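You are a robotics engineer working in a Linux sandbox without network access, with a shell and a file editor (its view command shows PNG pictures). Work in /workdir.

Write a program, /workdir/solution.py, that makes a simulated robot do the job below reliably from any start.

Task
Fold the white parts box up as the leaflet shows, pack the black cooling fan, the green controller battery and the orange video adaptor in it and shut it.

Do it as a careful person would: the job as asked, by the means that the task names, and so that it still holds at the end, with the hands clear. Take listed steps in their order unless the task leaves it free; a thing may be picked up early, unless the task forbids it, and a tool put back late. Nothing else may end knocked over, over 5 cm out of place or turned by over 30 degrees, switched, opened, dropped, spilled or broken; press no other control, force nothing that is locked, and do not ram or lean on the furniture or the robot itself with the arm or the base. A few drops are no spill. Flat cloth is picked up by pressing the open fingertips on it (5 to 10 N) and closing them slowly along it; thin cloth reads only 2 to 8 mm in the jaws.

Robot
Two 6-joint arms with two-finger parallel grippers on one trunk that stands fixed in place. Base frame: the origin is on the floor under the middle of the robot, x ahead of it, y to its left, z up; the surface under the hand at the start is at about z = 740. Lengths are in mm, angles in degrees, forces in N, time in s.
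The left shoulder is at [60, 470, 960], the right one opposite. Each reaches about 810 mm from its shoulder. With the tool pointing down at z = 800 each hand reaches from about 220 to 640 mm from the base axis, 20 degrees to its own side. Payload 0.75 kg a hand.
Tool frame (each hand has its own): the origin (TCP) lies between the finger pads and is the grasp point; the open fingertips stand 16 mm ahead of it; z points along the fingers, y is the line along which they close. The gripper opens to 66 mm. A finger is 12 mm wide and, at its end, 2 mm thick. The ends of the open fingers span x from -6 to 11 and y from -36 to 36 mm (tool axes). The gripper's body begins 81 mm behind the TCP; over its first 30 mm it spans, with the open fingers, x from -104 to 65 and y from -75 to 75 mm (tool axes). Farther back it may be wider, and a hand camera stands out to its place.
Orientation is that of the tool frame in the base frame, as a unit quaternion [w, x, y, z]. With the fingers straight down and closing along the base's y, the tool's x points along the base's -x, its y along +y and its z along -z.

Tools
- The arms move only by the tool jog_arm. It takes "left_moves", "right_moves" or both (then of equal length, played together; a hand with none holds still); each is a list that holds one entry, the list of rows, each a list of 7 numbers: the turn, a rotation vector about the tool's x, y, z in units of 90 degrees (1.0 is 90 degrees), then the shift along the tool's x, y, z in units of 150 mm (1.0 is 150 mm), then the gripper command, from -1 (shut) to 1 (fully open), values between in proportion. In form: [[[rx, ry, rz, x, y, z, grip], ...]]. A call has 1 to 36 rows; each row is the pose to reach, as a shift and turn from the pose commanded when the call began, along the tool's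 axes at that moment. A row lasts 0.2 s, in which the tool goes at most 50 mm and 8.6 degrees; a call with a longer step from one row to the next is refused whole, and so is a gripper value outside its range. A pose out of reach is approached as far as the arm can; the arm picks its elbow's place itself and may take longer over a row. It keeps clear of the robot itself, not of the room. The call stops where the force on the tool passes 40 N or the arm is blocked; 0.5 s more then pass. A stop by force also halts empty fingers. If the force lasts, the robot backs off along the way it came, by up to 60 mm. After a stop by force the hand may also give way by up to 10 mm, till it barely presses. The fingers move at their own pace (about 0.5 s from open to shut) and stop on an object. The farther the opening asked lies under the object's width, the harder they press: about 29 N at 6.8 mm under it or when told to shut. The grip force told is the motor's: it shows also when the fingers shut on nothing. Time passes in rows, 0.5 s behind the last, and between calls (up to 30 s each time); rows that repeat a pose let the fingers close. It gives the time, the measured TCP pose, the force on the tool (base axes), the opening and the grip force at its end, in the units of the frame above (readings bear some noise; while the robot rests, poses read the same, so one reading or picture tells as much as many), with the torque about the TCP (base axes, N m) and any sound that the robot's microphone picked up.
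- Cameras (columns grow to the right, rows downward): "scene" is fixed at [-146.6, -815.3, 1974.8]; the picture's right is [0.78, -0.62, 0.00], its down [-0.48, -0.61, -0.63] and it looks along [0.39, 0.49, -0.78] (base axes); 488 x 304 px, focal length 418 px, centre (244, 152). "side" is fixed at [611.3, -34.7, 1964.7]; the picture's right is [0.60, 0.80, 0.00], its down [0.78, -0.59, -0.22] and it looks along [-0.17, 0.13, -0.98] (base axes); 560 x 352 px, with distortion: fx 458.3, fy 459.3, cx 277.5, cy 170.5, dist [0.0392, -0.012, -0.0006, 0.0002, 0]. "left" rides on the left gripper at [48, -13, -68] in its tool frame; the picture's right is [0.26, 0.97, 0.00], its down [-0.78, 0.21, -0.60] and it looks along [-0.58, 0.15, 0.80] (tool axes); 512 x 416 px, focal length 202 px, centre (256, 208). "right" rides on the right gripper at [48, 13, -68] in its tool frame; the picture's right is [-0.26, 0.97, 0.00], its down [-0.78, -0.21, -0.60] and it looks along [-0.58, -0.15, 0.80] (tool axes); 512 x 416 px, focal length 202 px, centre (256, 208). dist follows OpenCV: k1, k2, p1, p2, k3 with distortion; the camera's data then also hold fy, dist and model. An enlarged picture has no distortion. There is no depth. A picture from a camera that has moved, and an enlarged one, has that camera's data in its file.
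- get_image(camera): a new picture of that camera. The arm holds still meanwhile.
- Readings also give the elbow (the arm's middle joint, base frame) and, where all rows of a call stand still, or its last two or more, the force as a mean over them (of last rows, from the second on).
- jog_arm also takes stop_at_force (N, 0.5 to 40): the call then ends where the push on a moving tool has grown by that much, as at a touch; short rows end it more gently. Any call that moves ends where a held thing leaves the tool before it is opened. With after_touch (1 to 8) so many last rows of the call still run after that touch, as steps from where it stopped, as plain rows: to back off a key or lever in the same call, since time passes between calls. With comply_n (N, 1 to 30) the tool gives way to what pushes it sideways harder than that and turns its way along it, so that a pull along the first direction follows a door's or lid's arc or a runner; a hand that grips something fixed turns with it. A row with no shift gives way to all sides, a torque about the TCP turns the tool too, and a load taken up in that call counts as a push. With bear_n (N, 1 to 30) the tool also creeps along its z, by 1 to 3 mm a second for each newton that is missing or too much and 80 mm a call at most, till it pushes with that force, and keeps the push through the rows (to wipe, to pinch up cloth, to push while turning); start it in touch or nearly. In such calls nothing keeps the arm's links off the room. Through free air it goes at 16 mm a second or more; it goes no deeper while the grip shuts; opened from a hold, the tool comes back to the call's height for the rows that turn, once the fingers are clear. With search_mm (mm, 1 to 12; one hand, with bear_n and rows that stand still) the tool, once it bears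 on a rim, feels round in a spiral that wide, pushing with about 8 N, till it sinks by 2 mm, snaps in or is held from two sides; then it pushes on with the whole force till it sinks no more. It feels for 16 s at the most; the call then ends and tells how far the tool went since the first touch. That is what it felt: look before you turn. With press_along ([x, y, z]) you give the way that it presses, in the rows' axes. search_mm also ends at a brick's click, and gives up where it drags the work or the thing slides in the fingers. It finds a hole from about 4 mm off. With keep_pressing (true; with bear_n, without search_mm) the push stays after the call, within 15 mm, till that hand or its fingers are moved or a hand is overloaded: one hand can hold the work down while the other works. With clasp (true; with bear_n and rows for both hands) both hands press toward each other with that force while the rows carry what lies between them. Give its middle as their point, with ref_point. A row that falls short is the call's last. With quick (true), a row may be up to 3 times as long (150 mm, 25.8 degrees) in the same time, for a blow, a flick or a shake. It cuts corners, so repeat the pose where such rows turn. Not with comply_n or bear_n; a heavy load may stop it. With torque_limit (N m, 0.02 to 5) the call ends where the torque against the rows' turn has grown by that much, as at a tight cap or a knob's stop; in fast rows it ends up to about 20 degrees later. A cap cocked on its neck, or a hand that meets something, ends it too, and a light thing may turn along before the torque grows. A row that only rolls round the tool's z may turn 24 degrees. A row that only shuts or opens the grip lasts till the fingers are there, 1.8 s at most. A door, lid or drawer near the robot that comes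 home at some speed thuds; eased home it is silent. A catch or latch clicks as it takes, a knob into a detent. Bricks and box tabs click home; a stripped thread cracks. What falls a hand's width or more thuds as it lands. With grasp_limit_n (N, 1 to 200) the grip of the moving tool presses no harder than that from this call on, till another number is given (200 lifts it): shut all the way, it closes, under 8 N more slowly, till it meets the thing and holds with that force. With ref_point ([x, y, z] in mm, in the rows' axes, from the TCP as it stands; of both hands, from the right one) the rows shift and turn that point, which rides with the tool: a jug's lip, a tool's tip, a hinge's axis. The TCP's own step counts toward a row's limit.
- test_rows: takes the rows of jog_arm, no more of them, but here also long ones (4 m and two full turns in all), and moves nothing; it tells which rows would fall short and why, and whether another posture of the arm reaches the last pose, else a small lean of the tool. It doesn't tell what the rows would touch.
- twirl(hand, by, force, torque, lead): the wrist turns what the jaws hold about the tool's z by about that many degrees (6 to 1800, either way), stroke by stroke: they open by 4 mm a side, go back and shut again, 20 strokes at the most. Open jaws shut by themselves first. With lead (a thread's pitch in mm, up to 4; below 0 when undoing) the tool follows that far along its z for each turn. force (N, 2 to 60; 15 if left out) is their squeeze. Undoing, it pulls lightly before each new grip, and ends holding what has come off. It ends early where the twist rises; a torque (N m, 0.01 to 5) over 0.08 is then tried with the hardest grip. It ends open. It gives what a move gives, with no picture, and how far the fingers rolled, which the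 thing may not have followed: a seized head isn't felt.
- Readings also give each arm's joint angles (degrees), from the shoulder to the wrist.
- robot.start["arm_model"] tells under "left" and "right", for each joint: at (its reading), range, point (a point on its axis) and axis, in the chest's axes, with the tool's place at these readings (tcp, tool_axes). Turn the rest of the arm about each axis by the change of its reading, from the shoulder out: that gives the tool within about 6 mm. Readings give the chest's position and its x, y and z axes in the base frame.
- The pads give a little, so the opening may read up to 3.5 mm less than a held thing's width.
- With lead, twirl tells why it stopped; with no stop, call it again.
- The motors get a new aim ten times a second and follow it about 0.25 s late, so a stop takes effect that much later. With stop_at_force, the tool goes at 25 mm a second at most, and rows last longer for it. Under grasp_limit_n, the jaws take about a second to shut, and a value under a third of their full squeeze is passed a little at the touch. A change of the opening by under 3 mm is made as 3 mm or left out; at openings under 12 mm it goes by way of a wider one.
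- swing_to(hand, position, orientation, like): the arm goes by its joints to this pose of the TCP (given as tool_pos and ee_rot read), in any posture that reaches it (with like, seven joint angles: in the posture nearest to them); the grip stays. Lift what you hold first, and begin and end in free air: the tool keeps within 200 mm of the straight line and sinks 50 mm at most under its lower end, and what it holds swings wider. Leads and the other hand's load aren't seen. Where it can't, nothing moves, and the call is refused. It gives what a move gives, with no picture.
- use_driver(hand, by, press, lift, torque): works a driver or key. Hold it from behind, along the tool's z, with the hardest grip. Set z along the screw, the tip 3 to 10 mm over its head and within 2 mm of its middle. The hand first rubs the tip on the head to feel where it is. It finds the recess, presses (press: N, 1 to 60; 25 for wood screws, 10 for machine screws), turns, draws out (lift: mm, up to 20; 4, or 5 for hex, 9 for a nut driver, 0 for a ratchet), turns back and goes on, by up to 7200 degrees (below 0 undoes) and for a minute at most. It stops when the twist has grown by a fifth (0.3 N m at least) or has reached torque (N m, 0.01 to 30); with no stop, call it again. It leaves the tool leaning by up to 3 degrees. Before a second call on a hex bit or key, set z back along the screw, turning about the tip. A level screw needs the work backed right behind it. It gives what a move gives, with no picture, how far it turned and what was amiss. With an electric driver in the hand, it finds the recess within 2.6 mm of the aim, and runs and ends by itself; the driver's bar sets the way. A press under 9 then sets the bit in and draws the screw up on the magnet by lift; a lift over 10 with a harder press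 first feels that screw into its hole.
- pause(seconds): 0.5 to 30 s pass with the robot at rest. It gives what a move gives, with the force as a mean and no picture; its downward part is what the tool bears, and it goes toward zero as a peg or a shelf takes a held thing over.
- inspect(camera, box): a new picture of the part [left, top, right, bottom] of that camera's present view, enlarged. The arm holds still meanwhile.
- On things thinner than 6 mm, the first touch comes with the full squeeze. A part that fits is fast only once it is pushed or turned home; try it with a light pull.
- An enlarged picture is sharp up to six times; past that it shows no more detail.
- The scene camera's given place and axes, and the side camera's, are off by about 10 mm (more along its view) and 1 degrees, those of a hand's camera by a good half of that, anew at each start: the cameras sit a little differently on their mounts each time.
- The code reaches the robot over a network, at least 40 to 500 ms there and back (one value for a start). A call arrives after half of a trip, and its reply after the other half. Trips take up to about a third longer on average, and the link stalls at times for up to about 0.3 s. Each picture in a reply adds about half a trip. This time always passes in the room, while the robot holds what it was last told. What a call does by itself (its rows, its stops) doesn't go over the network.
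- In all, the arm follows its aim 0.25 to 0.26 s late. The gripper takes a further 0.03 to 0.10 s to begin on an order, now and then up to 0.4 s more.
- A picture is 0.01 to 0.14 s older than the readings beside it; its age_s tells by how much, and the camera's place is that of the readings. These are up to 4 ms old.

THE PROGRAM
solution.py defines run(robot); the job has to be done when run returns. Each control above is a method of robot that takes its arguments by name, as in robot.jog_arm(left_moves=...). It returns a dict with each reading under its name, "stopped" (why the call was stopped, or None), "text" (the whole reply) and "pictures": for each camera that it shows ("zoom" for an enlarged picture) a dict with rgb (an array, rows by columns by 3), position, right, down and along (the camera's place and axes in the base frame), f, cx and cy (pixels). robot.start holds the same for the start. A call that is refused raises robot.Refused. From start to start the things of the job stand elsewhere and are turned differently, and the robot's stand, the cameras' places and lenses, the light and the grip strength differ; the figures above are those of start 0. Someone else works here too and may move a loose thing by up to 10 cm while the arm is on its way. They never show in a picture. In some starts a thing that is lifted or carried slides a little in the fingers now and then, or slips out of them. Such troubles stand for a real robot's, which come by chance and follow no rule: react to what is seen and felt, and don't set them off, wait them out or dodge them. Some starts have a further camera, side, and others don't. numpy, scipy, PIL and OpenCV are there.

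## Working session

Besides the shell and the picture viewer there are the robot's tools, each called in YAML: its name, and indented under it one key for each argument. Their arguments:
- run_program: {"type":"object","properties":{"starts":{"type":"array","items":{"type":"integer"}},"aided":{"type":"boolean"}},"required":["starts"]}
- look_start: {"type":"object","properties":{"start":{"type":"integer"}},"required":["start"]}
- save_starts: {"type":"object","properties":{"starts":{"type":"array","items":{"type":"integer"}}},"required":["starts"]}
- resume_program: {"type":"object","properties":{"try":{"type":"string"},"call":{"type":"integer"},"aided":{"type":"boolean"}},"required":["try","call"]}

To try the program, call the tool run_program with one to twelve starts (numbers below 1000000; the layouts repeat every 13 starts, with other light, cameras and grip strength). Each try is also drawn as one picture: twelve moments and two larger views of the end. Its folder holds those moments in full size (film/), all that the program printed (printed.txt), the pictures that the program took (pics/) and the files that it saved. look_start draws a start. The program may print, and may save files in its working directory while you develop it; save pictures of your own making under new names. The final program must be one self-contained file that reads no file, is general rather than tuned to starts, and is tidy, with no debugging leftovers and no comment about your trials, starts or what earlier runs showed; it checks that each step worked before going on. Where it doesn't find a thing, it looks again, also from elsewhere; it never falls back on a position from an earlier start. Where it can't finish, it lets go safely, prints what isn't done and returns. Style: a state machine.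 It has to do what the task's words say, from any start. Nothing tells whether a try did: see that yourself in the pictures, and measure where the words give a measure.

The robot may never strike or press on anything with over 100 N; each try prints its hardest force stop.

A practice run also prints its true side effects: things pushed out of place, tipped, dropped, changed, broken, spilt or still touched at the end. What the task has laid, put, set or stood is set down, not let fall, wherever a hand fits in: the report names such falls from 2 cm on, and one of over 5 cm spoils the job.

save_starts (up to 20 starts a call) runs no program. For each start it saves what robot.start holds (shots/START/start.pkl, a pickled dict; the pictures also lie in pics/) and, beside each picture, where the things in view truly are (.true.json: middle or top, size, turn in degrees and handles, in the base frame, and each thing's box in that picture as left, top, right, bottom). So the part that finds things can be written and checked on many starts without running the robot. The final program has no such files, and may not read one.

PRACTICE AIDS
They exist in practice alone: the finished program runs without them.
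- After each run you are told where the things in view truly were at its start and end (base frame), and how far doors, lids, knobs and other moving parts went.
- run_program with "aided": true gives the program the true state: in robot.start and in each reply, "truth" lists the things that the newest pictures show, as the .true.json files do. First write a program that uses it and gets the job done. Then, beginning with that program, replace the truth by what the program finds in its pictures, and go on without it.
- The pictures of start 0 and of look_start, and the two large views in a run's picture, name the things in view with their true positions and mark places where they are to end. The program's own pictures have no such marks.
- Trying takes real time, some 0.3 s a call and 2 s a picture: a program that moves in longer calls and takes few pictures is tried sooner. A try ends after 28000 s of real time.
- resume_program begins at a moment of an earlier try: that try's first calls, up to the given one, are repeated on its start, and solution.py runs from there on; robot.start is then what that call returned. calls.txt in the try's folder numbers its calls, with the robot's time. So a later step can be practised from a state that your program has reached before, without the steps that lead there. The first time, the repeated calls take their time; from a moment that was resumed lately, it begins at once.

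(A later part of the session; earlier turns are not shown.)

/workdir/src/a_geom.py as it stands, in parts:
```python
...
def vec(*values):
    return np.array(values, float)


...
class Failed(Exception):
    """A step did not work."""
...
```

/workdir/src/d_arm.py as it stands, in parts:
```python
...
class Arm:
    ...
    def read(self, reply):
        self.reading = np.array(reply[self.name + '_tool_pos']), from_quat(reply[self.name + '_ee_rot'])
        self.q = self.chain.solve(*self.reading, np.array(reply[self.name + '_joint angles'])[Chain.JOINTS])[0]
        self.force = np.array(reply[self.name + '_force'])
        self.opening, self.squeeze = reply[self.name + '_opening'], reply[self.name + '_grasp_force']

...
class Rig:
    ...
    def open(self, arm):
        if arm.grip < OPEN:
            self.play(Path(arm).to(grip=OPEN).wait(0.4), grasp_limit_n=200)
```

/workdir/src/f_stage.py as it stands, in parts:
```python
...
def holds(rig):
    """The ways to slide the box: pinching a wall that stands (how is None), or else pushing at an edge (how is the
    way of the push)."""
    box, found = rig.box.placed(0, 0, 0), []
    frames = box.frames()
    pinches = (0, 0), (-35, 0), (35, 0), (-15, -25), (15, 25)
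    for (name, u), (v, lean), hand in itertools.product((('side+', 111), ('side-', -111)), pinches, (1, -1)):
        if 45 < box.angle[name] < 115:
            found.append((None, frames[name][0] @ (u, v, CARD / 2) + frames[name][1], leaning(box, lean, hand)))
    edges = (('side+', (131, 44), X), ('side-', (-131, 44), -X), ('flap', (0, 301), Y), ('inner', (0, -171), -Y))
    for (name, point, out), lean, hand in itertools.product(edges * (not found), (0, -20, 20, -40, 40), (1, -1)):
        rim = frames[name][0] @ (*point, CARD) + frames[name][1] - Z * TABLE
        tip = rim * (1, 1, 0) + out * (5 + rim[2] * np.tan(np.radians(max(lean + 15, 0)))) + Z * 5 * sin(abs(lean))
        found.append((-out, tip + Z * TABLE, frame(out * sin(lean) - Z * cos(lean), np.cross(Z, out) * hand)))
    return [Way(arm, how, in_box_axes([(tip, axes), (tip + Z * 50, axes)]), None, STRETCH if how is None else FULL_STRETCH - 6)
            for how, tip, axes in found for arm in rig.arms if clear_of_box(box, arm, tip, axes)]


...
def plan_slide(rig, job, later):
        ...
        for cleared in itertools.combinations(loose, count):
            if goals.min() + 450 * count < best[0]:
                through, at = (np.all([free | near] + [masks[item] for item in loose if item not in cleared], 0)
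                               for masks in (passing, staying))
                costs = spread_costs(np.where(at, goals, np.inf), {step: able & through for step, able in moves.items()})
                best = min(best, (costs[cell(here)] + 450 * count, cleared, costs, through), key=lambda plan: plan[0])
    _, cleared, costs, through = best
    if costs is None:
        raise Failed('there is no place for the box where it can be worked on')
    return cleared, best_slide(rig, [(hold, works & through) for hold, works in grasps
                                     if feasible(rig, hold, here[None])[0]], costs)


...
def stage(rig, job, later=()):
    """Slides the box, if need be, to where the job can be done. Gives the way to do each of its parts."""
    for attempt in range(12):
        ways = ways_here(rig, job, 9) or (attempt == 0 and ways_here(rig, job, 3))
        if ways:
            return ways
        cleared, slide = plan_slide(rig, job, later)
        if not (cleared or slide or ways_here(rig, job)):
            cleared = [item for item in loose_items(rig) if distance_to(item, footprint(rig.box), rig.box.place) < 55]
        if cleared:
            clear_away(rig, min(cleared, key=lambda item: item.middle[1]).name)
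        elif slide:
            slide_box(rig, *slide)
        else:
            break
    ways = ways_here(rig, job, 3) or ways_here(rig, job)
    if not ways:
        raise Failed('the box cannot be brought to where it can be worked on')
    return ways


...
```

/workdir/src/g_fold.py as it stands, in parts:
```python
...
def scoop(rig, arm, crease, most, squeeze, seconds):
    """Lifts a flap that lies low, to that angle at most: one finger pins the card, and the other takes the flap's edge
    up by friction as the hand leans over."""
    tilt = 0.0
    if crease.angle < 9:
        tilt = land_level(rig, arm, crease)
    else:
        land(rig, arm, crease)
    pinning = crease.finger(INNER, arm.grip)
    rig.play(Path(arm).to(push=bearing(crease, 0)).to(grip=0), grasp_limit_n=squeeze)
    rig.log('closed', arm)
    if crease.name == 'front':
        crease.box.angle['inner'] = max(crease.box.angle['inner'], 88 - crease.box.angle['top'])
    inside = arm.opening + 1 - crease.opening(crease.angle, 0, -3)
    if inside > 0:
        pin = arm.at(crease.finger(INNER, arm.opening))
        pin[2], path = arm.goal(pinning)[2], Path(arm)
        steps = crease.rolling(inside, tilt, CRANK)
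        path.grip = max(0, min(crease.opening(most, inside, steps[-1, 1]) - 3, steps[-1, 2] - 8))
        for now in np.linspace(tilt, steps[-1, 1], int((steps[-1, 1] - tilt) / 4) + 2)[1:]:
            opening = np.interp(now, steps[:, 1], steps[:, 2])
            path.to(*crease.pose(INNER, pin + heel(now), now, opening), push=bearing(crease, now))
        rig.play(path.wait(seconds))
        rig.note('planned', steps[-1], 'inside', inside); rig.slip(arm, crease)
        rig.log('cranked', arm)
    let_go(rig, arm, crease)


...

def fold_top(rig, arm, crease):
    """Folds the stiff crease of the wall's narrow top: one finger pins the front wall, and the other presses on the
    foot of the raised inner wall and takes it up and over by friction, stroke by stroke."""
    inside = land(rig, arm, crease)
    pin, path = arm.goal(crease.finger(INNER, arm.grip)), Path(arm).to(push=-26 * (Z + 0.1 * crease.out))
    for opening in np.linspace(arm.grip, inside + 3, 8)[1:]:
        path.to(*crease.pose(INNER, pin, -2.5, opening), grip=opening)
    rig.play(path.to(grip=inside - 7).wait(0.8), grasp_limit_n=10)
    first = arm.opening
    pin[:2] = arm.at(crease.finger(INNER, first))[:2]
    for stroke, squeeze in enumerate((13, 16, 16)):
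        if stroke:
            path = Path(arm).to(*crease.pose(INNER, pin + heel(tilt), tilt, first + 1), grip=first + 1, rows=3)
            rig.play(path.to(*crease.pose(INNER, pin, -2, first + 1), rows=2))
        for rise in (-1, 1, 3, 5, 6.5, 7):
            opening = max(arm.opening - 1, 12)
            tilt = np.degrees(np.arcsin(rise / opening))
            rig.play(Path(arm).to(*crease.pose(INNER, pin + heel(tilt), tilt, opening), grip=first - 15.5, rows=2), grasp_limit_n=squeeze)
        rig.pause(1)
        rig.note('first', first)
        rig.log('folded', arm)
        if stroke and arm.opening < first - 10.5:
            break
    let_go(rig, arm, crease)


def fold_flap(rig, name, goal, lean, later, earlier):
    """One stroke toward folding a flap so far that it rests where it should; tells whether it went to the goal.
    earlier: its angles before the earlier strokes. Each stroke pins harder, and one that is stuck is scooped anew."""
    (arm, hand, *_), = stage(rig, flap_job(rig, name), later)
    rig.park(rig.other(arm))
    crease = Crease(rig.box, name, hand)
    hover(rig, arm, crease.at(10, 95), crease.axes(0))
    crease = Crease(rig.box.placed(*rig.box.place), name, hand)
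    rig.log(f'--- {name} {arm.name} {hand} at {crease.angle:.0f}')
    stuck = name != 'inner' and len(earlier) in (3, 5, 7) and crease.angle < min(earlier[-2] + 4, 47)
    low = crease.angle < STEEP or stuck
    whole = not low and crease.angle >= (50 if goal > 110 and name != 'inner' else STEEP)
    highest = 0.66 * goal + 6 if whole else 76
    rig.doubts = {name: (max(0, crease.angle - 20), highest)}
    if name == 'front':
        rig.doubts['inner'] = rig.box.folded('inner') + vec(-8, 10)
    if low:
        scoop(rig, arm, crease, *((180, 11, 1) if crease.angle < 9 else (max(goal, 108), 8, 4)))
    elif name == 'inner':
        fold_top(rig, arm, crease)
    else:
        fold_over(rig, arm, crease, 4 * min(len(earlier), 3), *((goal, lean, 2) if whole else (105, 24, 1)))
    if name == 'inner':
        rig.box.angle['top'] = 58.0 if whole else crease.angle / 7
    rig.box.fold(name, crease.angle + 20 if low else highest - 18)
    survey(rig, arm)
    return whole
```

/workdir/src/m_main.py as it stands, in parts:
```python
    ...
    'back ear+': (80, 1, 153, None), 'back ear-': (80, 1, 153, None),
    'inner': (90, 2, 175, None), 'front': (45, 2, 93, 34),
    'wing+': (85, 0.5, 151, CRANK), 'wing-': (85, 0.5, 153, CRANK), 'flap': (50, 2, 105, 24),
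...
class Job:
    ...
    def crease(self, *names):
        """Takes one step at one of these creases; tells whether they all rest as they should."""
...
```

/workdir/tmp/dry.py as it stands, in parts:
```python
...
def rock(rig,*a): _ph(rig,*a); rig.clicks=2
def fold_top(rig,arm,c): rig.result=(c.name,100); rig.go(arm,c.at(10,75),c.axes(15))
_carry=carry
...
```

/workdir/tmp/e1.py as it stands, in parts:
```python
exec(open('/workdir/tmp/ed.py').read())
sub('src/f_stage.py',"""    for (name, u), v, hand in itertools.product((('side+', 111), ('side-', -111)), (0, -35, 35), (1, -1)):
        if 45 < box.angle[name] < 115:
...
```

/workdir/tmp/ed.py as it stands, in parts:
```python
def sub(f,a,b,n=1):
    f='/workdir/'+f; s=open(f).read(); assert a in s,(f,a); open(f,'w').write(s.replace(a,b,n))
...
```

```bash
cd /workdir; cat > tmp/e2.py <<'EOF'
exec(open('/workdir/tmp/ed.py').read())
sub('src/f_stage.py',"for (name, u), (v, lean), hand in itertools.product((('side+', 111), ('side-', -111)), pinches, (1, -1)):","for (v, lean), (name, u), hand in itertools.product(pinches, (('side+', 111), ('side-', -111)), (1, -1)):")
sub('src/f_stage.py',"""        raise Failed('there is no place for the box where it can be worked on')
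""","""        return (), None
""")
sub('src/f_stage.py',"""    if not ways:
        raise Failed('the box cannot""","""    if not ways:
        rig.caution = 0.0
        raise Failed('the box cannot""")
sub('src/g_fold.py',"steps[-1, 2] - 8))","steps[-1, 2] - 5))")
sub('src/g_fold.py',"def fold_top(rig, arm, crease):","def fold_top(rig, arm, crease, extra):")
sub('src/g_fold.py','''one finger pins the front wall, and the other presses on the
    foot of the raised inner wall and takes it up and over by friction, stroke by stroke."""''','''one finger pins the front wall, with that extra force, and
    the other presses on the foot of the raised inner wall and takes it up and over by friction, stroke by stroke."""''')
sub('src/g_fold.py',"push=-26 * (Z + 0.1 * crease.out))","push=-(26 + extra) * (Z + 0.1 * crease.out))")
sub('src/g_fold.py',"enumerate((13, 16, 16)):","enumerate(vec(13, 16, 16) + 0.6 * extra):")
sub('src/g_fold.py',"grip=first - 15.5, rows=2), grasp_limit_n=squeeze)","grip=first - 15.5, rows=2),\n                     grasp_limit_n=float(squeeze))")
sub('src/g_fold.py',"else (max(goal, 108), 8, 4)))","else (80 if name == 'inner' else max(goal, 108), 8, 4)))")
sub('src/g_fold.py',"fold_top(rig, arm, crease)\n    else","fold_top(rig, arm, crease, 4 * (crease.angle > 50))\n    else")
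sub('src/m_main.py',"'inner': (90, 2, 175, None)","'inner': (90, 0.5, 175, None)")
EOF
python3 tmp/e2.py; cat src/j_lid.py src/k_pack.py src/h_ears.py src/d_look.py
```

```text
# ---------------------------------------------------------------- the lid

def on_lid(box, back, lid, u, along, inward):
    """The point so far along the lid from its crease and so far to its inner side, for these angles."""
    return box.at(u, 76.6 + 45.1 * cos(back) + along * cos(back + lid) - inward * sin(back + lid),
                  CARD / 2 + 45.1 * sin(back) + along * sin(back + lid) + inward * cos(back + lid))


def lid_turn(box):
    """How far the lid has turned from the table."""
    return box.angle['back'] + box.angle['lid']


def lift_steps(box, side, hand):
    """The steps that lift the lid off the table by one of its wings, and let it come to rest."""
    def step(angle, opening, inward=14):
        axes = leaning(box, np.interp(angle, (0, 70), (10, -15)), hand)
        return on_lid(box, angle, 0, 82 * side, 75 + angle / 70, inward), axes, opening, np.zeros(3)

    first = max(0, box.angle['back'])
    angles = [*np.linspace(first, 70, 8), 58, 46, 38]
    return [step(first, 30, 75), step(first, 30), *(step(angle, 0) for angle in angles), step(38, 30), step(38, 30, 80)]


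def creased(box):
    """Whether the lid has been shut before; it then gives before the back wall does, unless it is pushed low."""
    return box.angle['lid'] > 32


def pushing(box, hand, turn):
    """The pose in which the fingers stand behind the lid when it has turned that far from the table."""
    back, low = np.interp(turn, (0, 60, 100), (0, 60, 91)), 20 if creased(box) else 65
    along, inward = np.interp(turn, (50, 110, 164, 176), (105, low, low, 65)), np.interp(turn, (90, 170), (-6, -2))
    return on_lid(box, back, turn - back, 0, along, inward), leaning(box, np.interp(turn, (50, 120), (50, 35)), hand)


def push_steps(box, hand, last):
    """The steps that take the hand behind the lid and push it till it has turned that far from the table."""
    back, lid = box.angle['back'], box.angle['lid']
    first = min((91 if creased(box) else back) + lid, last)
    tip, axes = pushing(box, hand, first)
    rear = max(box.local(point)[1] for point in (tip, *(on_lid(box, back, lid, 0, along, 0) for along in (0, 143))))
    behind = box.at(0, rear + 22, tip[2] - TABLE - 12)
    poses = [(behind + Z * 90, axes), (behind, axes)]
    poses += [pushing(box, hand, turn) for turn in np.linspace(first, last, int((last - first) / 8) + 2)]
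    return [(*pose, 50, np.zeros(3)) for pose in poses]


def let_back(rig, arm, steps):
    """Goes back the way it pushed, so that the lid springs back gently."""
    path = Path(arm).wait(1)
    for tip, axes, *_ in [*steps[-2:2:-1], *steps[1::-1]]:
        path.to(tip, axes)
    rig.play(path)


def pushing_ways(rig, first, last):
    box = Box(0, 0, 0)
    box.fold('back', first)
    return [Way(rig.left, hand, in_box_axes([*steps[:2], *steps[:1:-4][::-1]]), Y)
            for hand in (-1, 1) for steps in [push_steps(box, hand, last)]]


def raise_job(rig):
    """The left hand lifts the lid and pushes it up while the right one holds the floor down."""
    lifting = [Way(rig.left, how, in_box_axes(lift_steps(Box(0, 0, 0), *how)[::3]), Y)
               for how in itertools.product((-1, 1), (1, -1))]
    pinning = [way for way in pinning_ways(rig.right, (0, -15), (-25, -15), -Y) if way.poses[0][1][0, 1] < 0]
    return [lifting, pushing_ways(rig, 16, 102), pinning]


def raise_back(rig, later):
    """Folds the back wall up, with the lid on it."""
    arm, (lifting, pushes, pinning) = rig.left, stage(rig, raise_job(rig), later)
    rig.log(f'--- raise {lifting.how} {pushes.how}')
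    rig.park(rig.right)
    hover(rig, arm, *lift_steps(rig.box, *lifting.how)[0][:2])
    hold_down(rig, pinning, 17)
    if rig.box.angle['back'] < 12:
        rig.doubts = {'back': (0, 40)}
        follow(rig, arm, lift_steps(rig.box, *lifting.how), grasp_limit_n=8)
        rig.log('lifted', arm)
        rig.box.fold('back', 17)
        survey(rig, arm)
    if rig.box.angle['back'] >= 12:
        steps, rig.doubts = push_steps(rig.box, pushes.how, 102), {'back': (10, 64), 'lid': (-4, 20)}
        follow(rig, arm, steps, grasp_limit_n=200)
        rig.log('up', arm)
        let_back(rig, arm, steps)
        rig.box.fold('back', 40)
    let_up(rig, rig.right)
    rig.park(rig.right)
    survey(rig, arm)


def tucking(box):
    """The right hand's poses for shutting: as a stop at the front wall, ahead of the flap, pushing it in, and holding
    it in."""
    low, high = leaning(box, -45, 1), leaning(box, -13, 1)
    return [(box.at(0, -82, 30), low), (box.at(0, -105, 58), high), (box.at(0, -71, 58), high), (box.at(0, -71, 48), high)]


def shut_job(rig):
    """The left hand pushes the lid over while the right one tucks the flap in."""
    return [pushing_ways(rig, 38, 180)[:1], [Way(rig.right, None, in_box_axes(tucking(Box(0, 0, 0))), -Y)]]


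def tuck_flap(rig, hand):
    """The right hand bends the flap in behind the front wall and holds it there, till the left one has lowered the lid
    enough for it to stay."""
    (left, right), box, back = rig.arms, rig.box, rig.box.axes @ -Y
    _, ahead, (bent, _), (held, _) = tucking(box)
    rig.play(Path(right).by(back * 23 + Z * 5, speed=60).to(*ahead))
    for short in (14, 6, 0):
        rig.go(right, bent + back * short, speed=20)
        rig.insist(right)
        rig.log('flap', right)
    rig.go(left, *pushing(box, hand, 164), rows=3)
    rig.play(Path(right).to(held, speed=20).to(push=-8 * Z))
    rig.log('pinned', right)
    rig.play(Path(left).to(*pushing(box, hand, 168), rows=3).wait(0.4).to(*pushing(box, hand, 173), rows=3).wait(0.4))
    rig.log('entered', left)
    right.trim = np.zeros(6)
    rig.play(Path(right).to(push=np.zeros(3)).by(back * 6 + Z * 3).by(back * 40).by(Z * 40))


def press_home(rig, arm, hand):
    """Presses the lid down, and lifts the hand off it; tells whether it went down to the walls."""
    for turn in range(176, 192, 2):
        rig.play(Path(arm).to(*pushing(rig.box, hand, turn), rows=2).wait(0.2))
        height = arm.at()[2] - TABLE
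        rig.log(f'down {turn} {height:.1f}', arm)
        if height < 50 or (arm.at() - arm.goal())[2] > 14:
            break
    rig.play(Path(arm).wait(2).by(Z * 80, speed=50))
    return height < 54


def shut_lid(rig):
    """Pushes the lid over while the right hand keeps the box from sliding, tucks the flap in, and presses the lid down."""
    (left, right), ((_, hand, *_), _) = rig.arms, stage(rig, shut_job(rig))
    rig.log('--- shut')
    rig.park(left)
    stop, axes = tucking(rig.box)[0]
    hover(rig, right, stop + rig.box.axes @ (0, -35, 50), axes)
    stop, steps = tucking(rig.box)[0][0], push_steps(rig.box, hand, 159)
    rig.play(Path(right).to(stop + rig.box.axes @ (0, -15, 0), grip=50).to(stop, speed=40))
    rig.doubts = {'back': (30, 94), 'lid': (0, 98)}
    follow(rig, left, steps, grasp_limit_n=200)
    rig.log('over', left)
    if np.linalg.norm(left.at() - left.goal()) > 16:
        let_back(rig, left, steps)
        rig.box.angle.update(back=47, lid=max(22, rig.box.angle['lid']))
        raise Failed('the lid is caught on its way')
    tuck_flap(rig, hand)
    if press_home(rig, left, hand):
        rig.box.angle.update(dict.fromkeys(('back', 'lid', 'flap', 'wing+', 'wing-'), 90))
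    else:
        rig.box.angle.update(back=52, lid=45)
    rig.park(right)
    survey(rig, left)


# ---------------------------------------------------------------- moving the things

# A hold on a thing: the arm, the yaw that the hand takes it to have, how far the hand leans back along that yaw, and
# which way round the hand is.
Grip = collections.namedtuple('Grip', 'arm yaw lean hand')
MOST_LEAN = 20      # with more, the hand in the box would touch the front wall


def holding(middle, grip):
    """The pose of a hand that holds a thing across its width."""
    along = rot(Z, grip.yaw) @ X
    axes = frame(along * sin(grip.lean) - Z * cos(grip.lean), np.cross(Z, along) * grip.hand)
    return middle + Z * (3 + 4 * sin(grip.lean)) + along * (4 - 10 * (grip.lean > 30)) * sin(grip.lean), axes


def obstacles(rig, item):
    """The other things, and what stands up of the box, as spheres."""
    box = rig.box.spheres()
    return np.vstack([box[box[:, 2] > TABLE + 8]] + [other.spheres() for other in rig.items.values() if other.name != item.name])


def gripping(rig, item, middle, grip, opening):
    """The posture in which the hand holds the thing there, if it has room to come and go; else None."""
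    arm, (tip, axes) = grip.arm, holding(middle, grip)
    if np.linalg.norm(tip - 216 * axes[:, 2] - arm.true.points[1]) > FULL_STRETCH:
        return None
    postures, things = [arm.posture(tip + Z * lift, axes) for lift in (0, 35, 75)], obstacles(rig, item)
    for q in postures:
        if q is None or arm.true.margin(q) < 4 or q[4] < 12:
            return None
        if gap(arm.spheres(q, opening)[:-16], things) < -2 or rig.room_gap(arm, *arm.true.pose(q)) < 6:
            return None
    return postures[0]


def grips(rig, item, arms, skews=(0,)):
    """The holds that can be had on the thing where it lies, with their postures, the plainest first."""
    for skew, lean, arm, turn, hand in itertools.product(skews, range(0, 41, 10), arms, range(0, 360, item.symmetry), (1, -1)):
        grip = Grip(arm, item.yaw + turn + skew, lean, hand)
        q = gripping(rig, item, item.middle, grip, OPEN if skew else item.width + 18)
        if q is not None:
            yield grip, q


def approach(rig, name, choose):
    """Brings a hand over the thing and looks at it from there, till it lies where the hand expects it.
    choose: gives the grip for the thing, and where to take it; or None."""
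    for _ in range(5):
        item = rig.items[name]
        choice = choose(item)
        if choice is None:
            return None
        arm, (tip, axes) = choice[0].arm, holding(item.middle, choice[0])
        rig.park(rig.other(arm))
        rig.open(arm)
        rig.reach(arm, tip + Z * 75, axes)
        if name not in note_items(rig, rig.view(arm)):
            find_thing(rig, name)
            rig.park(rig.other(arm))
            rig.reach(arm, tip + Z * 75, axes)
        now = rig.items[name]
        turned = wrap(now.yaw - item.yaw, item.symmetry)
        if np.linalg.norm(now.middle - item.middle) < 8 and abs(turned) < 8:
            return choice[0]._replace(yaw=choice[0].yaw + turned), *choice[1:]
    raise Failed(f'the {name} does not stay where it is')


def carrying_height(rig, item, arm, poses):
    """The least height at which the hand takes the thing from one pose to the other, clear of all else."""
    things = obstacles(rig, item)
    for lift in (26, 58, 110, 180):
        start, end = (arm.posture(tip + Z * lift, axes) for tip, axes in poses)
        if start is not None and end is not None:
            load = np.c_[(item.spheres()[:, :3] - poses[0][0]) @ poses[0][1] + TIP, item.spheres()[:, 3]]
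            for q in np.linspace(start, end, 25):
                p, R = arm.true.pose(q)
                carried = np.c_[p + load[:, :3] @ R.T, load[:, 3]]
                if gap(carried, things) < 1 or carried[:, 2].min() < TABLE + 25 or rig.clearance(arm, q, things, item.width) < 0:
                    break
            else:
                return lift
    raise Unreachable(f'there is no clear way for the {item.name}')


def carry(rig, name, grip, middle, yaw):
    """Takes the thing up, and sets it down there with the hand at that yaw."""
    item, arm = rig.items[name], grip.arm
    (tip, axes), (goal, goal_axes) = poses = holding(item.middle, grip), holding(middle, grip._replace(yaw=yaw))
    lift, skew = carrying_height(rig, item, arm, poses), abs(wrap(grip.yaw - item.yaw, item.symmetry))
    opening = OPEN if skew > 5 else item.width + 18
    rig.log(f'--- carry {name} {arm.name} lean {grip.lean} skew {skew:.0f} lift {lift} to {middle[:2]}')
    rig.play(Path(arm).to(tip + Z * 30, axes, grip=opening).to(tip, speed=50).wait(0.2))
    rig.play(Path(arm).to(grip=0).wait(0.6).by(Z * 12, speed=50), grasp_limit_n=20)
    rig.log('taken', arm)
    held = -6 < arm.opening - item.width < 3 + skew / 2
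    if held:
        rig.play(Path(arm).to(tip + Z * lift).swing(arm.posture(goal + Z * lift, goal_axes)))
        rig.log('carried', arm)
        if arm.opening > item.width - 10:
            rig.play(Path(arm).to(goal + Z * 6, speed=70).to(goal - Z, speed=25).wait(0.2))
            rig.log('down', arm)
            rig.items[name] = Item(name, *middle[:2], yaw + item.yaw - grip.yaw, middle[2] - TABLE)
    else:
        rig.go(arm, tip, speed=50)
    path = Path(arm).to(grip=max(arm.opening, item.width) + 10).wait(0.6)
    rig.play(path.by(Z * np.clip(TABLE + 80 - arm.goal()[2], 0, 80), speed=90).to(grip=OPEN).wait(0.4), grasp_limit_n=200)
    if name not in note_items(rig, rig.view(arm)):
        find_thing(rig, name)


def free_spots(rig, item, arm):
    """Spots on the table, clear of the box and of all that shows there, the best for laying a thing aside first."""
    wanted = vec(330, -250 if arm is rig.right else -110, TABLE)
    spots = np.array([wanted + (x, y, 0) for x in range(-45, 151, 15) for y in range(-75, 166, 15)])
    disc = np.array([(x, y, 0) for x in range(-42, 43, 3) for y in range(-42, 43, 3) if np.hypot(x, y) < 43])
    postures = viewpoints(rig, arm, wanted + (40, 30, 0), 280, 380, 20)
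    postures.sort(key=lambda q: apart(q, arm.q) / 1000 - np.mean(arm.foreseen(q).sample(arm.open_view.usable, arm.foreseen(q).project(spots), 0)))
    for view in visit(rig, arm, postures, 1):
        busy = np.float32((np.linalg.norm(view.slope, axis=2) > 0.5) | (view.usable == 0))
        costs = 4000 * (1 - view.sample(1 - busy, view.project(spots[:, None] + disc), 0).mean(1))
        costs += np.linalg.norm(spots - wanted, axis=1) + 3 * np.maximum(spots[:, 1] - wanted[1] - 35, 0)
        others = [other.middle for other in rig.items.values() if other.name != item.name]
        return [spot for spot in spots[np.argsort(costs)] if all(np.linalg.norm(spot - other) > 88 for other in others)
                and distance_to(Item(item.name, *spot[:2], 0), footprint(rig.box), rig.box.place) > 55]
    return []


def clear_away(rig, name):
    """Lays a thing aside, where the right hand reaches it well and it is not in the box's way."""
    spots = {}

    def choose(item):
        for skews, arm in itertools.product(((0, 15, -15), (28, -28, 40, -40)), (rig.right, rig.left)):
            for grip, q in itertools.islice(grips(rig, item, [arm], skews), 4):
                if arm not in spots:
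                    rig.park(rig.other(arm))
                    spots[arm] = free_spots(rig, item, arm)
                turns = wrap(90 - item.yaw, item.symmetry), 0, 30, -30, 60, -60, 90, -90
                for spot, turn in itertools.product(spots[arm][:120], turns):
                    there = gripping(rig, item, spot, grip._replace(yaw=grip.yaw + turn), item.width + 10)
                    if there is not None and np.abs(there - q).max() < 130:
                        return grip, spot, grip.yaw + turn
        return None

    choice = approach(rig, name, choose)
    if choice is None:
        raise Failed(f'no hand can lay the {name} aside')
    carry(rig, name, *choice)


def pack_job(rig):
    """The right hand sets each thing into its place."""
    def way(slot, grip):
        tip, axes = holding(vec(*slot, CARD), grip)
        return Way(rig.right, None, [(tip + Z * lift, axes) for lift in (0, 75)], -Y)

    return [[way(slot, Grip(rig.right, 90, lean, hand)) for lean in range(0, MOST_LEAN + 1, 10) for hand in (1, -1)]
            for *_, slot in THINGS.values()]


def in_its_place(item, box):
    return np.linalg.norm(box.local(item.middle)[:2] - item.slot) < 12 and abs(wrap(item.yaw - box.yaw - 90, item.symmetry)) < 20


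def pack(rig, name):
    """Sets a thing into its place in the box, or lays it where it can be taken for that."""
    def choose(item):
        middle, yaw, choices = rig.box.at(*item.slot, CARD), rig.box.yaw + 90, []
        for grip, q in grips(rig, item, [rig.right]):
            there = gripping(rig, item, middle, grip._replace(yaw=yaw), item.width + 10)
            if there is not None and grip.lean <= MOST_LEAN:
                choices.append((grip.lean + np.abs(there - q).max() / 10, grip))
        return (min(choices, key=lambda choice: choice[0])[1], middle, yaw) if choices else None

    choice = approach(rig, name, choose)
    if choice is None:
        clear_away(rig, name)
    else:
        carry(rig, name, *choice)


# ---------------------------------------------------------------- the ears

def finger_corners(side, heights):
    """The corners of one finger's cross-sections, from its tip, in the tool's axes."""
    return np.array([(x, side * y, -s) for s in heights
                     for x in (-5.2 - 0.324 * s, 5 + 0.213 * s) for y in (FLARE * s, 2 + 0.414 * s)])


def ear_steps(box, name, hand, goal):
    """The hand's poses and openings that sweep an ear in with one finger while the other pins the card; the first
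    keeps well off the ear. The hand leans at first, so that the fingertip pushes, low and far from the crease."""
    side, (u, v), box = PANELS[name][0], np.sign(PANELS[name][1]), box.placed(*box.middle[:2], box.yaw)
    pin, leaning, steps = box.at(30 * u, 101 * v, CARD), box.angle[side], []
    corners, angles = finger_corners(hand, (0, 18, 36)), np.linspace(box.angle[name], goal, int((goal - box.angle[name]) / 7) + 2)
    for angle, off in [(angles[0], 11), *((angle, 0) for angle in angles)]:
        box.angle[name], box.angle[side] = angle, leaning if off else np.interp(angle, (0, 40), (leaning, 88))
        R, t = box.frames()[name]
        outward, lean = unit(R[:, 2] * (-1, -1, 0)), np.interp(angle, (30, 110), (20, 0))
        along = 73.2 + np.interp(angle, (0, 60, 135), (38, 30, 33))
        face = tip = (R @ (92 * u, along * v, 0) + t) * (1, 1, 0) + Z * (pin[2] + 3)
        for _ in range(3):
            across = unit(tip - pin)
            axes = rot(across, -lean * u * v) @ frame(across * across[2] - Z, across * hand)
            sunk = ((face + corners @ axes.T - t) @ R[:, 2]).max()
            tip = face + outward * (off + sunk / -(outward @ R[:, 2]))
        opening = min(np.linalg.norm(tip - pin), OPEN)
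        middle = tip - across * opening / 2 if off else pin + across * opening / 2
        steps.append((middle + Z * 5 * sin(lean), axes, opening))
    return steps


def ear_job(rig, name):
    def poses(hand):
        steps = ear_steps(rig.box.placed(0, 0, 0), name, hand, 150)
        return in_box_axes((tip + Z * lift, axes) for (tip, axes, _), lift in
                           ((steps[0], 80), (steps[0], 0), (steps[1], 0), (steps[len(steps) // 2], 0), (steps[-1], 0), (steps[-1], 60)))

    return [[Way(arm, hand, poses(hand)) for arm in rig.arms for hand in (1, -1)]]


def tuck_ear(rig, name, goal, later):
    """Folds an ear in so far that it rests where it should."""
    (arm, hand, *_), = stage(rig, ear_job(rig, name), later)
    rig.park(rig.other(arm))
    tip, axes, _ = ear_steps(rig.box, name, hand, goal)[0]
    hover(rig, arm, tip + Z * 80, axes)
    rig.log(f'--- {name} {arm.name} {hand} at {rig.box.angle[name]:.0f}')
    (aside, turned, wide), (tip, axes, opening), *steps = ear_steps(rig.box, name, hand, goal)
    rig.doubts = {PANELS[name][0]: (58, 92), name: (max(-10, rig.box.angle[name] - 10), 100)}
    path = Path(arm).to(aside + Z * 55, turned, grip=wide).wait(0.2).to(aside + Z * 8, speed=70)
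    path.to(tip + Z * 5, axes, grip=opening + 2, rows=3).to(tip, speed=25).to(push=-17 * Z)
    for tip, axes, opening in steps:
        path.to(tip, axes, grip=opening)
    rig.play(path.wait(0.4))
    rig.log('swept', arm)
    rig.pause(2)
    path = Path(arm)
    for tip, axes, opening in reversed(steps[len(steps) * 2 // 5:-1]):
        path.to(tip, axes, grip=opening)
    rig.play(path.by(Z * 60, push=np.zeros(3)))
    rig.log('released', arm)
    rig.box.fold(name, 0.66 * (goal - 26))
    survey(rig, arm)


# ---------------------------------------------------------------- looking

SIGHT = unit(vec(-0.25, 0, 1))      # the way, in the tool's axes, in which its camera sees clear of the fingers


def apart(q, other):
    return np.linalg.norm((q - other) * (1, 1.5, 1, 0.7, 1, 0.3))


def viewpoints(rig, arm, target, near, far, spread, room=25, count=60):
    """Postures with that much room about them, from which the hand's camera looks at about the target."""
    uniform, things, found = rig.random.uniform, rig.box.spheres(), []
    z = unit(np.c_[uniform(-0.9, 0.9, (5000, 2)), -np.ones(5000)])
    y = unit(np.cross(z, uniform(-1, 1, z.shape) * (1, 1, 0)))
    axes = np.stack([np.cross(y, z), y, z], -1)
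    cameras = target + uniform(-spread, spread, z.shape) * (1, 1, 0) - axes @ SIGHT * uniform(near, far, (len(z), 1))
    postures = arm.true.estimate(cameras - axes @ arm.mount[0], axes, 565)
    for q in postures[(arm.true.margin(postures) > 6) & (postures[:, 4] > 12) & (np.abs(postures[:, 3]) < 100)]:
        if len(found) < count and rig.clearance(arm, q, things) > room:
            found.append(q)
    return found


def visit(rig, arm, postures, most):
    """Takes pictures from so many of these postures, in their order, leaving out those that are like an earlier one."""
    rig.open(arm)
    visited = []
    for q in postures:
        if len(visited) < most and all(apart(q, other) > 25 for other in visited):
            visited.append(q)
            try:
                rig.travel(arm, q)
            except Unreachable:
                continue
            yield rig.view(arm)


def note_items(rig, view):
    """Takes note of the things that the picture shows; gives their names."""
    found = {name: find_item(view, name, rig.box) for name in THINGS}
    found = {name: item for name, item in found.items() if item and np.linalg.norm(item.middle - view.place) < 480}
    rig.items.update(found)
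    rig.far_limit = max([rig.far_limit] + [item.middle[0] + 30 for item in found.values()])
    return list(found)


def survey(rig, arm):
    """Measures the box, and the creases that are in doubt, from where they show best; if need be from elsewhere."""
    visited = []
    for attempt in range(5):
        box, frames = rig.box, rig.box.frames()
        spots = [frames[name][0] @ SAMPLES[name][0].mean(0) + frames[name][1] for name in rig.doubts]
        postures = viewpoints(rig, arm, np.mean([box.middle, *spots, *spots], 0), 200 + 25 * attempt, 330 + 25 * attempt, 40)
        postures = [q for q in postures if all(apart(q, other) > 30 for other in visited)]
        postures.sort(key=lambda q: vagueness(arm.foreseen(q), box, rig.doubts) + apart(q, arm.q) / 250)
        for view in itertools.islice(visit(rig, arm, postures, 4), 1):
            visited.append(arm.q)
            fit = recognise_box(view, box, rig.doubts)
            if fit.count > 90 and fit.share > 0.62:
                rig.adopt(fit.box)
            note_items(rig, view)
            if fit.count > 90 and fit.share > 0.72 - 0.025 * attempt:
                rig.doubts = {name: limits for name, limits in rig.doubts.items() if attempt < 2 and not fit.shows(name)}
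                if not rig.doubts:
                    return
    raise Failed('the box does not show as it should')


def find_thing(rig, name):
    """Looks for a thing: first where it was last seen, then all over the table."""
    spots = [rig.items[name].middle] if name in rig.items else []
    spots += [vec(x, y, TABLE) for x, y in ((470, -150), (590, -170), (340, -120), (560, 40), (360, 60), (470, -320),
                                            (470, 220), (470, 400))]
    for spot in spots:
        arm = rig.right if spot[1] < 70 else rig.left
        rig.park(rig.other(arm))
        postures = viewpoints(rig, arm, spot, 260, 360, 15)
        postures.sort(key=lambda q: apart(q, arm.q) / 300 + unit(spot - arm.camera(q)[0])[2])
        for view in visit(rig, arm, postures, 2):
            if name in note_items(rig, view):
                return
    raise Failed(f'the {name} does not show')
```

```bash
cd /workdir; cat dev/mk.sh; cat dev/r3.py; cat src/a_geom.py | head -40; grep -n "def recognise_box" -A40 src/c_vision.py; grep -h MISHAP runs/10[23]_*/log.txt | sed 's/^[0-9]*s //' | sort | uniq -c
```

```text
#!/bin/bash
cd /workdir; cat src/[a-x]_*.py "$@" > solution.py; python3 -m py_compile solution.py
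LIMIT=2300; MISHAPS=4
_count=Job.count
def _c(job,what,most): _count(job,what,min(most,3) if 'rolling' in what or 'raising' in what else min(most,2) if 'shutting' in what else min(most,8))
Job.count=_c
import collections
import contextlib
import copy
import itertools
import re

import cv2
import numpy as np
from scipy.ndimage import map_coordinates
from scipy.optimize import least_squares
from scipy.spatial.transform import Rotation

# ---------------------------------------------------------------- geometry (mm, degrees, N)

X, Y, Z = np.eye(3)
TABLE = 740.0


def vec(*values):
    return np.array(values, float)


def unit(v):
    v = np.asarray(v, float)
    return v / np.linalg.norm(v, axis=-1, keepdims=True)


def sin(angle):
    return np.sin(np.radians(angle))


def cos(angle):
    return np.cos(np.radians(angle))


def wrap(angle, period=360.0):
    return (angle + period / 2) % period - period / 2


def rot(axis, angle):
207:def recognise_box(view, box, doubts):
208-    """Fits the box to the view: farther off if it does not fit nearby, and with other angles where a panel does not."""
209-    fit = fit_box(view, box, doubts, 28, 9)
210-    if fit.share < 0.75 or fit.count < 150:
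211-        fit = best_fit([fit, fit_box(view, box, doubts, 130, 33)])
212-    if fit.share < 0.5:
213-        fit = best_fit([fit, fit_box(view, box, doubts, 130, 180)])
214-    for name in CREASES * 2:
215-        worked = name != 'top' and box.folded(name) > 8 and not fit.shows(name)
216-        if (worked or name in doubts) and not fit.box.covered(name) and fit.share > 0.35:
217-            trial = fit.box.placed(*fit.box.place)
218-            limits = (-6, max(100, box.folded(name) + 25))
219-            search_angle(view, trial, name, {name: limits})
220-            if abs(trial.folded(name) - fit.box.folded(name)) > 3:
221-                trial = Fit(view, trial, [name, *doubts])
222-                if trial.shows(name) and trial.score > fit.score + 20 and (name in doubts or trial.share > fit.share + 0.04):
223-                    fit = trial
224-    if doubts.get('front', (0, 0))[1] > 85:
225-        fit = best_fit([fit, fit_box(view, fit.box.rolled(), {}, 28, 9)])
226-    return fit
227-
228-
229-def vagueness(view, box, doubts):
230-    """How uncertain the box's place and the doubtful creases would stay after a picture from there."""
231-    points, tangents, darker, certain, owners = box.edges(view.place)
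232-    pixels, normals = view.normals(points, tangents, darker)
233-    weight = view.sample(view.usable, pixels, 0) * np.where(certain, 0.3, 0.12)
234-    weight *= np.minimum(2.5 * facing(view, box, points, owners, doubts), 1)
235-    J = box_columns(box, points, view.leverage(points, normals), owners) * weight[:, None]
236-    spread = np.sqrt(np.diag(np.linalg.inv(J.T @ J + box_prior(box, doubts, 15.0))))
237-    return spread[[0, 1, 5, 5]].sum() + sum(spread[6 + CREASES.index(name)] for name in doubts) / 2
238-
239-
240-def measure_edges(view, box, reach):
241-    """The box's edges in the picture: points, leverage, distance to the true edge, and panels."""
242-    points, tangents, darker, certain, names = box.edges(view.place)
243-    pixels, normals = view.normals(points, tangents, darker)
244-    use = view.sample(view.usable, pixels, 0) > 0
245-    offsets = view.steps(pixels[use], normals[use], certain[use], reach)
246-    return points[use], view.leverage(points[use], normals[use]), offsets, names[use]
247-
      1 MISHAP a pose was out of reach
      1 MISHAP stopped in row 16 (left hand): the force on the tool passed its limit at 40 N (the readings are from after the stop); the commanded pose is now the measured one
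      4 MISHAP stopped in row 5 (left hand): the force on the tool passed its limit at 40 N (the readings are from after the stop); the commanded pose is now the measured one
      2 MISHAP stopped in row 7 (left hand): the force on the tool passed its limit at 40 N (the readings are from after the stop); the commanded pose is now the measured one
      1 MISHAP stopped in row 8 (left hand): the force on the tool passed its limit at 40 N (the readings are from after the stop); the commanded pose is now the measured one
      1 MISHAP stopped in row 9 (left hand): the force on the tool passed its limit at 40 N (the readings are from after the stop); the commanded pose is now the measured one
      3 MISHAP the box cannot be brought to where it can be worked on
      1 MISHAP the box does not show as it should
      3 MISHAP the left arm has no clear way
      9 MISHAP there is no place for the box where it can be worked on
```

```bash
cd /workdir; (time OMP_NUM_THREADS=1 python3 tmp/dry.py 0 1 2 3 4 5 6 > tmp/dry_a.txt 2>&1) 2>&1 | grep real & (OMP_NUM_THREADS=1 python3 tmp/dry.py 7 8 9 10 11 12 > tmp/dry_b.txt 2>&1); wait; cat tmp/dry_a.txt tmp/dry_b.txt | cut -c1-260 | tail -40
```

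```text
real	0m58.113s
9: 26s carry fan R lean 40 skew 15 lift 58 to [ 330. -250.]; [Lpush [407. 204. 166.]]; [Lpinch [405. 270. 165.]]; Traceback (most recent call last):
  File "/workdir/tmp/dry.py", line 50, in one
    while job.state and job.mishaps<3: job.step()
                                       ~~~~~~~~^^
  File "<string>", line 2497, in step
  File "<string>", line 2432, in crease_inner
  File "<string>", line 2387, in crease
  File "<string>", line 1742, in fold_flap
TypeError: fold_top() takes 3 positional arguments but 4 were given

10: 21s carry adaptor R lean 40 skew 28 lift 26 to [ 330. -250.]; [Lpush [421. 190.  15.]]; [Lpinch [420. 225. -30.]]; Traceback (most recent call last):
  File "/workdir/tmp/dry.py", line 50, in one
    while job.state and job.mishaps<3: job.step()
                                       ~~~~~~~~^^
  File "<string>", line 2497, in step
  File "<string>", line 2432, in crease_inner
  File "<string>", line 2387, in crease
  File "<string>", line 1742, in fold_flap
TypeError: fold_top() takes 3 positional arguments but 4 were given

11: 13s [Lpinch [405. 285. 190.]]; [Lpinch [390. 285. 180.]]; Traceback (most recent call last):
  File "/workdir/tmp/dry.py", line 50, in one
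    while job.state and job.mishaps<3: job.step()
                                       ~~~~~~~~^^
  File "<string>", line 2497, in step
  File "<string>", line 2432, in crease_inner
  File "<string>", line 2387, in crease
  File "<string>", line 1742, in fold_flap
TypeError: fold_top() takes 3 positional arguments but 4 were given

12: 16s [Lpinch [435. 330. 195.]]; [Lpinch [420. 315. 185.]]; [Lpinch [405. 285. 205.]]; Traceback (most recent call last):
  File "/workdir/tmp/dry.py", line 50, in one
    while job.state and job.mishaps<3: job.step()
                                       ~~~~~~~~^^
  File "<string>", line 2497, in step
  File "<string>", line 2432, in crease_inner
  File "<string>", line 2387, in crease
  File "<string>", line 1742, in fold_flap
TypeError: fold_top() takes 3 positional arguments but 4 were given
```

```bash
cd /workdir; grep -n "fold_top" tmp/dry.py; sed -i 's/def fold_top(rig, *arm, *crease)/def fold_top(rig,arm,crease,extra)/; s/def fold_top(rig,arm,c)/def fold_top(rig,arm,c,extra)/' tmp/dry.py; grep -n "fold_top" tmp/dry.py; (OMP_NUM_THREADS=1 python3 tmp/dry.py 0 1 2 3 4 5 6 > tmp/dry_a.txt 2>&1) & (OMP_NUM_THREADS=1 python3 tmp/dry.py 7 8 9 10 11 12 > tmp/dry_b.txt 2>&1); wait; cat tmp/dry_a.txt tmp/dry_b.txt | cut -c1-330 | tail -40
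```

```text
35:def fold_top(rig,arm,c): rig.result=(c.name,100); rig.go(arm,c.at(10,75),c.axes(15))
35:def fold_top(rig,arm,c,extra): rig.result=(c.name,100); rig.go(arm,c.at(10,75),c.axes(15))
0: 51s carry battery L lean 40 skew 0 lift 26 to [ 330. -110.]; [Lpinch [405. 225. -25.]]; carry fan R lean 0 skew 0 lift 26 to [ 330. -250.]; [Lpinch [345.  45. -15.]]; roll; [Lpinch [345.  45.   5.]]; raise (1, 1) -1; [Lpinch [330.  30.   0.]]; [Lpinch [330.  15.   0.]]; carry battery R lean 0 skew 0 lift 58 to [300.  46.]; ca
1: 31s carry adaptor R lean 30 skew 0 lift 26 to [ 330. -280.]; [Rpush [432. 180.   8.]]; [Lpinch [405. 210.  10.]]; [Lpinch [405. 225. -25.]]; [Lpinch [375.   0. -10.]]; roll; raise (-1, 1) -1; carry battery R lean 10 skew 0 lift 58 to [351.  36.]; carry adaptor R lean 20 skew 0 lift 58 to [411.  25.]; carry fan R lean 0 skew 0
2: 68s [Rpush [544. 300. 177.]]; [Lpush [495. 302. 177.]]; [Lpinch [450. 300. 195.]]; [Lpinch [405. 345. 195.]]; [Lpinch [405. 285. 205.]]; carry battery R lean 0 skew 0 lift 26 to [ 330. -250.]; carry fan R lean 0 skew 0 lift 26 to [ 420. -250.]; [Lpinch [345. -15. 280.]]; [Lpinch [360. -15. 345.]]; roll; [Lpinch [360. -15. 360
3: 36s carry adaptor L lean 30 skew 0 lift 26 to [ 345. -140.]; [Lpinch [405. 180. -25.]]; [Lpinch [390. 210. -30.]]; carry fan R lean 0 skew 0 lift 26 to [ 330. -250.]; [Lpinch [360.  15. -15.]]; roll; [Lpinch [360.  15.  -5.]]; raise (-1, 1) -1; carry battery R lean 10 skew 0 lift 58 to [333.  48.]; carry adaptor R lean 20 ske
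4: 42s carry battery R lean 30 skew 40 lift 26 to [ 315. -295.]; [Lpinch [375. 240. 180.]]; [Lpinch [375. 270. 180.]]; [Lpinch [330. -15. 270.]]; [Lpinch [360. -15. 335.]]; [Lpinch [360. -15. 345.]]; roll; [Lpinch [360. -15. 360.]]; raise (-1, 1) -1; carry battery R lean 0 skew 0 lift 58 to [330.  16.]; carry adaptor R lean 10 s
5: 39s [Lpinch [420. 195. -10.]]; [Lpinch [390. 210. -30.]]; [Lpinch [390.   0. -10.]]; roll; [Lpinch [390.   0.   5.]]; raise (-1, 1) -1; [Rpinch [345. -15.   5.]]; carry battery R lean 0 skew 0 lift 58 to [312.  13.]; carry adaptor R lean 20 skew 0 lift 58 to [373.  19.]; carry fan R lean 0 skew 0 lift 58 to [339. -44.]; shut;
6: 26s carry battery R lean 40 skew 15 lift 26 to [ 330. -250.]; carry fan L lean 30 skew 0 lift 26 to [ 330. -110.]; [Lpinch [435. 330.  -5.]]; carry fan R lean 0 skew 0 lift 26 to [ 420. -250.]; [Lpinch [390. -15. -10.]]; roll; [Lpinch [390. -15.   5.]]; raise (-1, 1) -1; [Rpinch [390. -45.   0.]]; carry battery R lean 0 skew 
7: 34s [Lpush [407. 185. -20.]]; [Lpinch [375. 180.  -5.]]; [Lpinch [375. 225. -20.]]; carry battery R lean 0 skew 0 lift 26 to [ 330. -250.]; [Lpinch [375.   0. -10.]]; roll; raise (-1, 1) -1; carry battery R lean 10 skew 0 lift 58 to [351.  36.]; carry adaptor R lean 20 skew 0 lift 58 to [411.  25.]; carry fan R lean 0 skew 0 
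8: 39s [Lpinch [405. 180. -25.]]; [Lpinch [390. 210. -30.]]; [Lpinch [360.  30. -15.]]; roll; [Lpinch [360.  30.   0.]]; raise (-1, 1) -1; [Lpinch [360. -30.   0.]]; carry battery R lean 0 skew 0 lift 58 to [330.   1.]; carry adaptor R lean 20 skew 0 lift 58 to [391.   1.]; carry fan R lean 0 skew 0 lift 58 to [352. -58.]; shut;
9: 57s carry fan R lean 40 skew 15 lift 58 to [ 330. -250.]; [Lpush [407. 204. 166.]]; [Lpinch [405. 270. 165.]]; [Lpinch [390. -15. 340.]]; roll; [Lpinch [390.  15. 355.]]; raise (-1, 1) -1; [Lpinch [375. -30. 355.]]; carry battery R lean 0 skew 0 lift 58 to [348.   3.]; carry adaptor R lean 10 skew 0 lift 58 to [409.  -2.]; ca
10: 56s carry adaptor R lean 40 skew 28 lift 26 to [ 330. -250.]; [Lpush [421. 190.  15.]]; [Lpinch [420. 225. -30.]]; carry battery R lean 0 skew 0 lift 26 to [ 420. -250.]; [Lpinch [390. -15. -15.]]; roll; [Lpinch [390.  15.  -5.]]; raise (-1, 1) -1; [Lpinch [375. -30.  -5.]]; carry battery R lean 0 skew 0 lift 58 to [348.   3
11: 49s [Lpinch [405. 285. 190.]]; [Lpinch [390. 285. 180.]]; [Lpinch [315. 195. 280.]]; [Lpinch [390.  15. 330.]]; [Lpinch [360. -15. 340.]]; roll; [Lpinch [375.  30. 355.]]; raise (-1, 1) -1; [Rpinch [330.   0. 360.]]; carry battery R lean 20 skew 0 lift 58 to [300.  31.]; carry adaptor R lean 10 skew 0 lift 58 to [361.  31.];
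12: 48s [Lpinch [435. 330. 195.]]; [Lpinch [420. 315. 185.]]; [Lpinch [405. 285. 205.]]; carry battery R lean 0 skew 0 lift 26 to [ 330. -250.]; [Lpinch [330.  45. 250.]]; [Lpinch [345.  45. 350.]]; roll; [Lpinch [405.  45. 355.]]; raise (-1, 1) -1; [Lpinch [375. -30. 360.]]; carry battery R lean 0 skew 0 lift 58 to [345.   1.];
```

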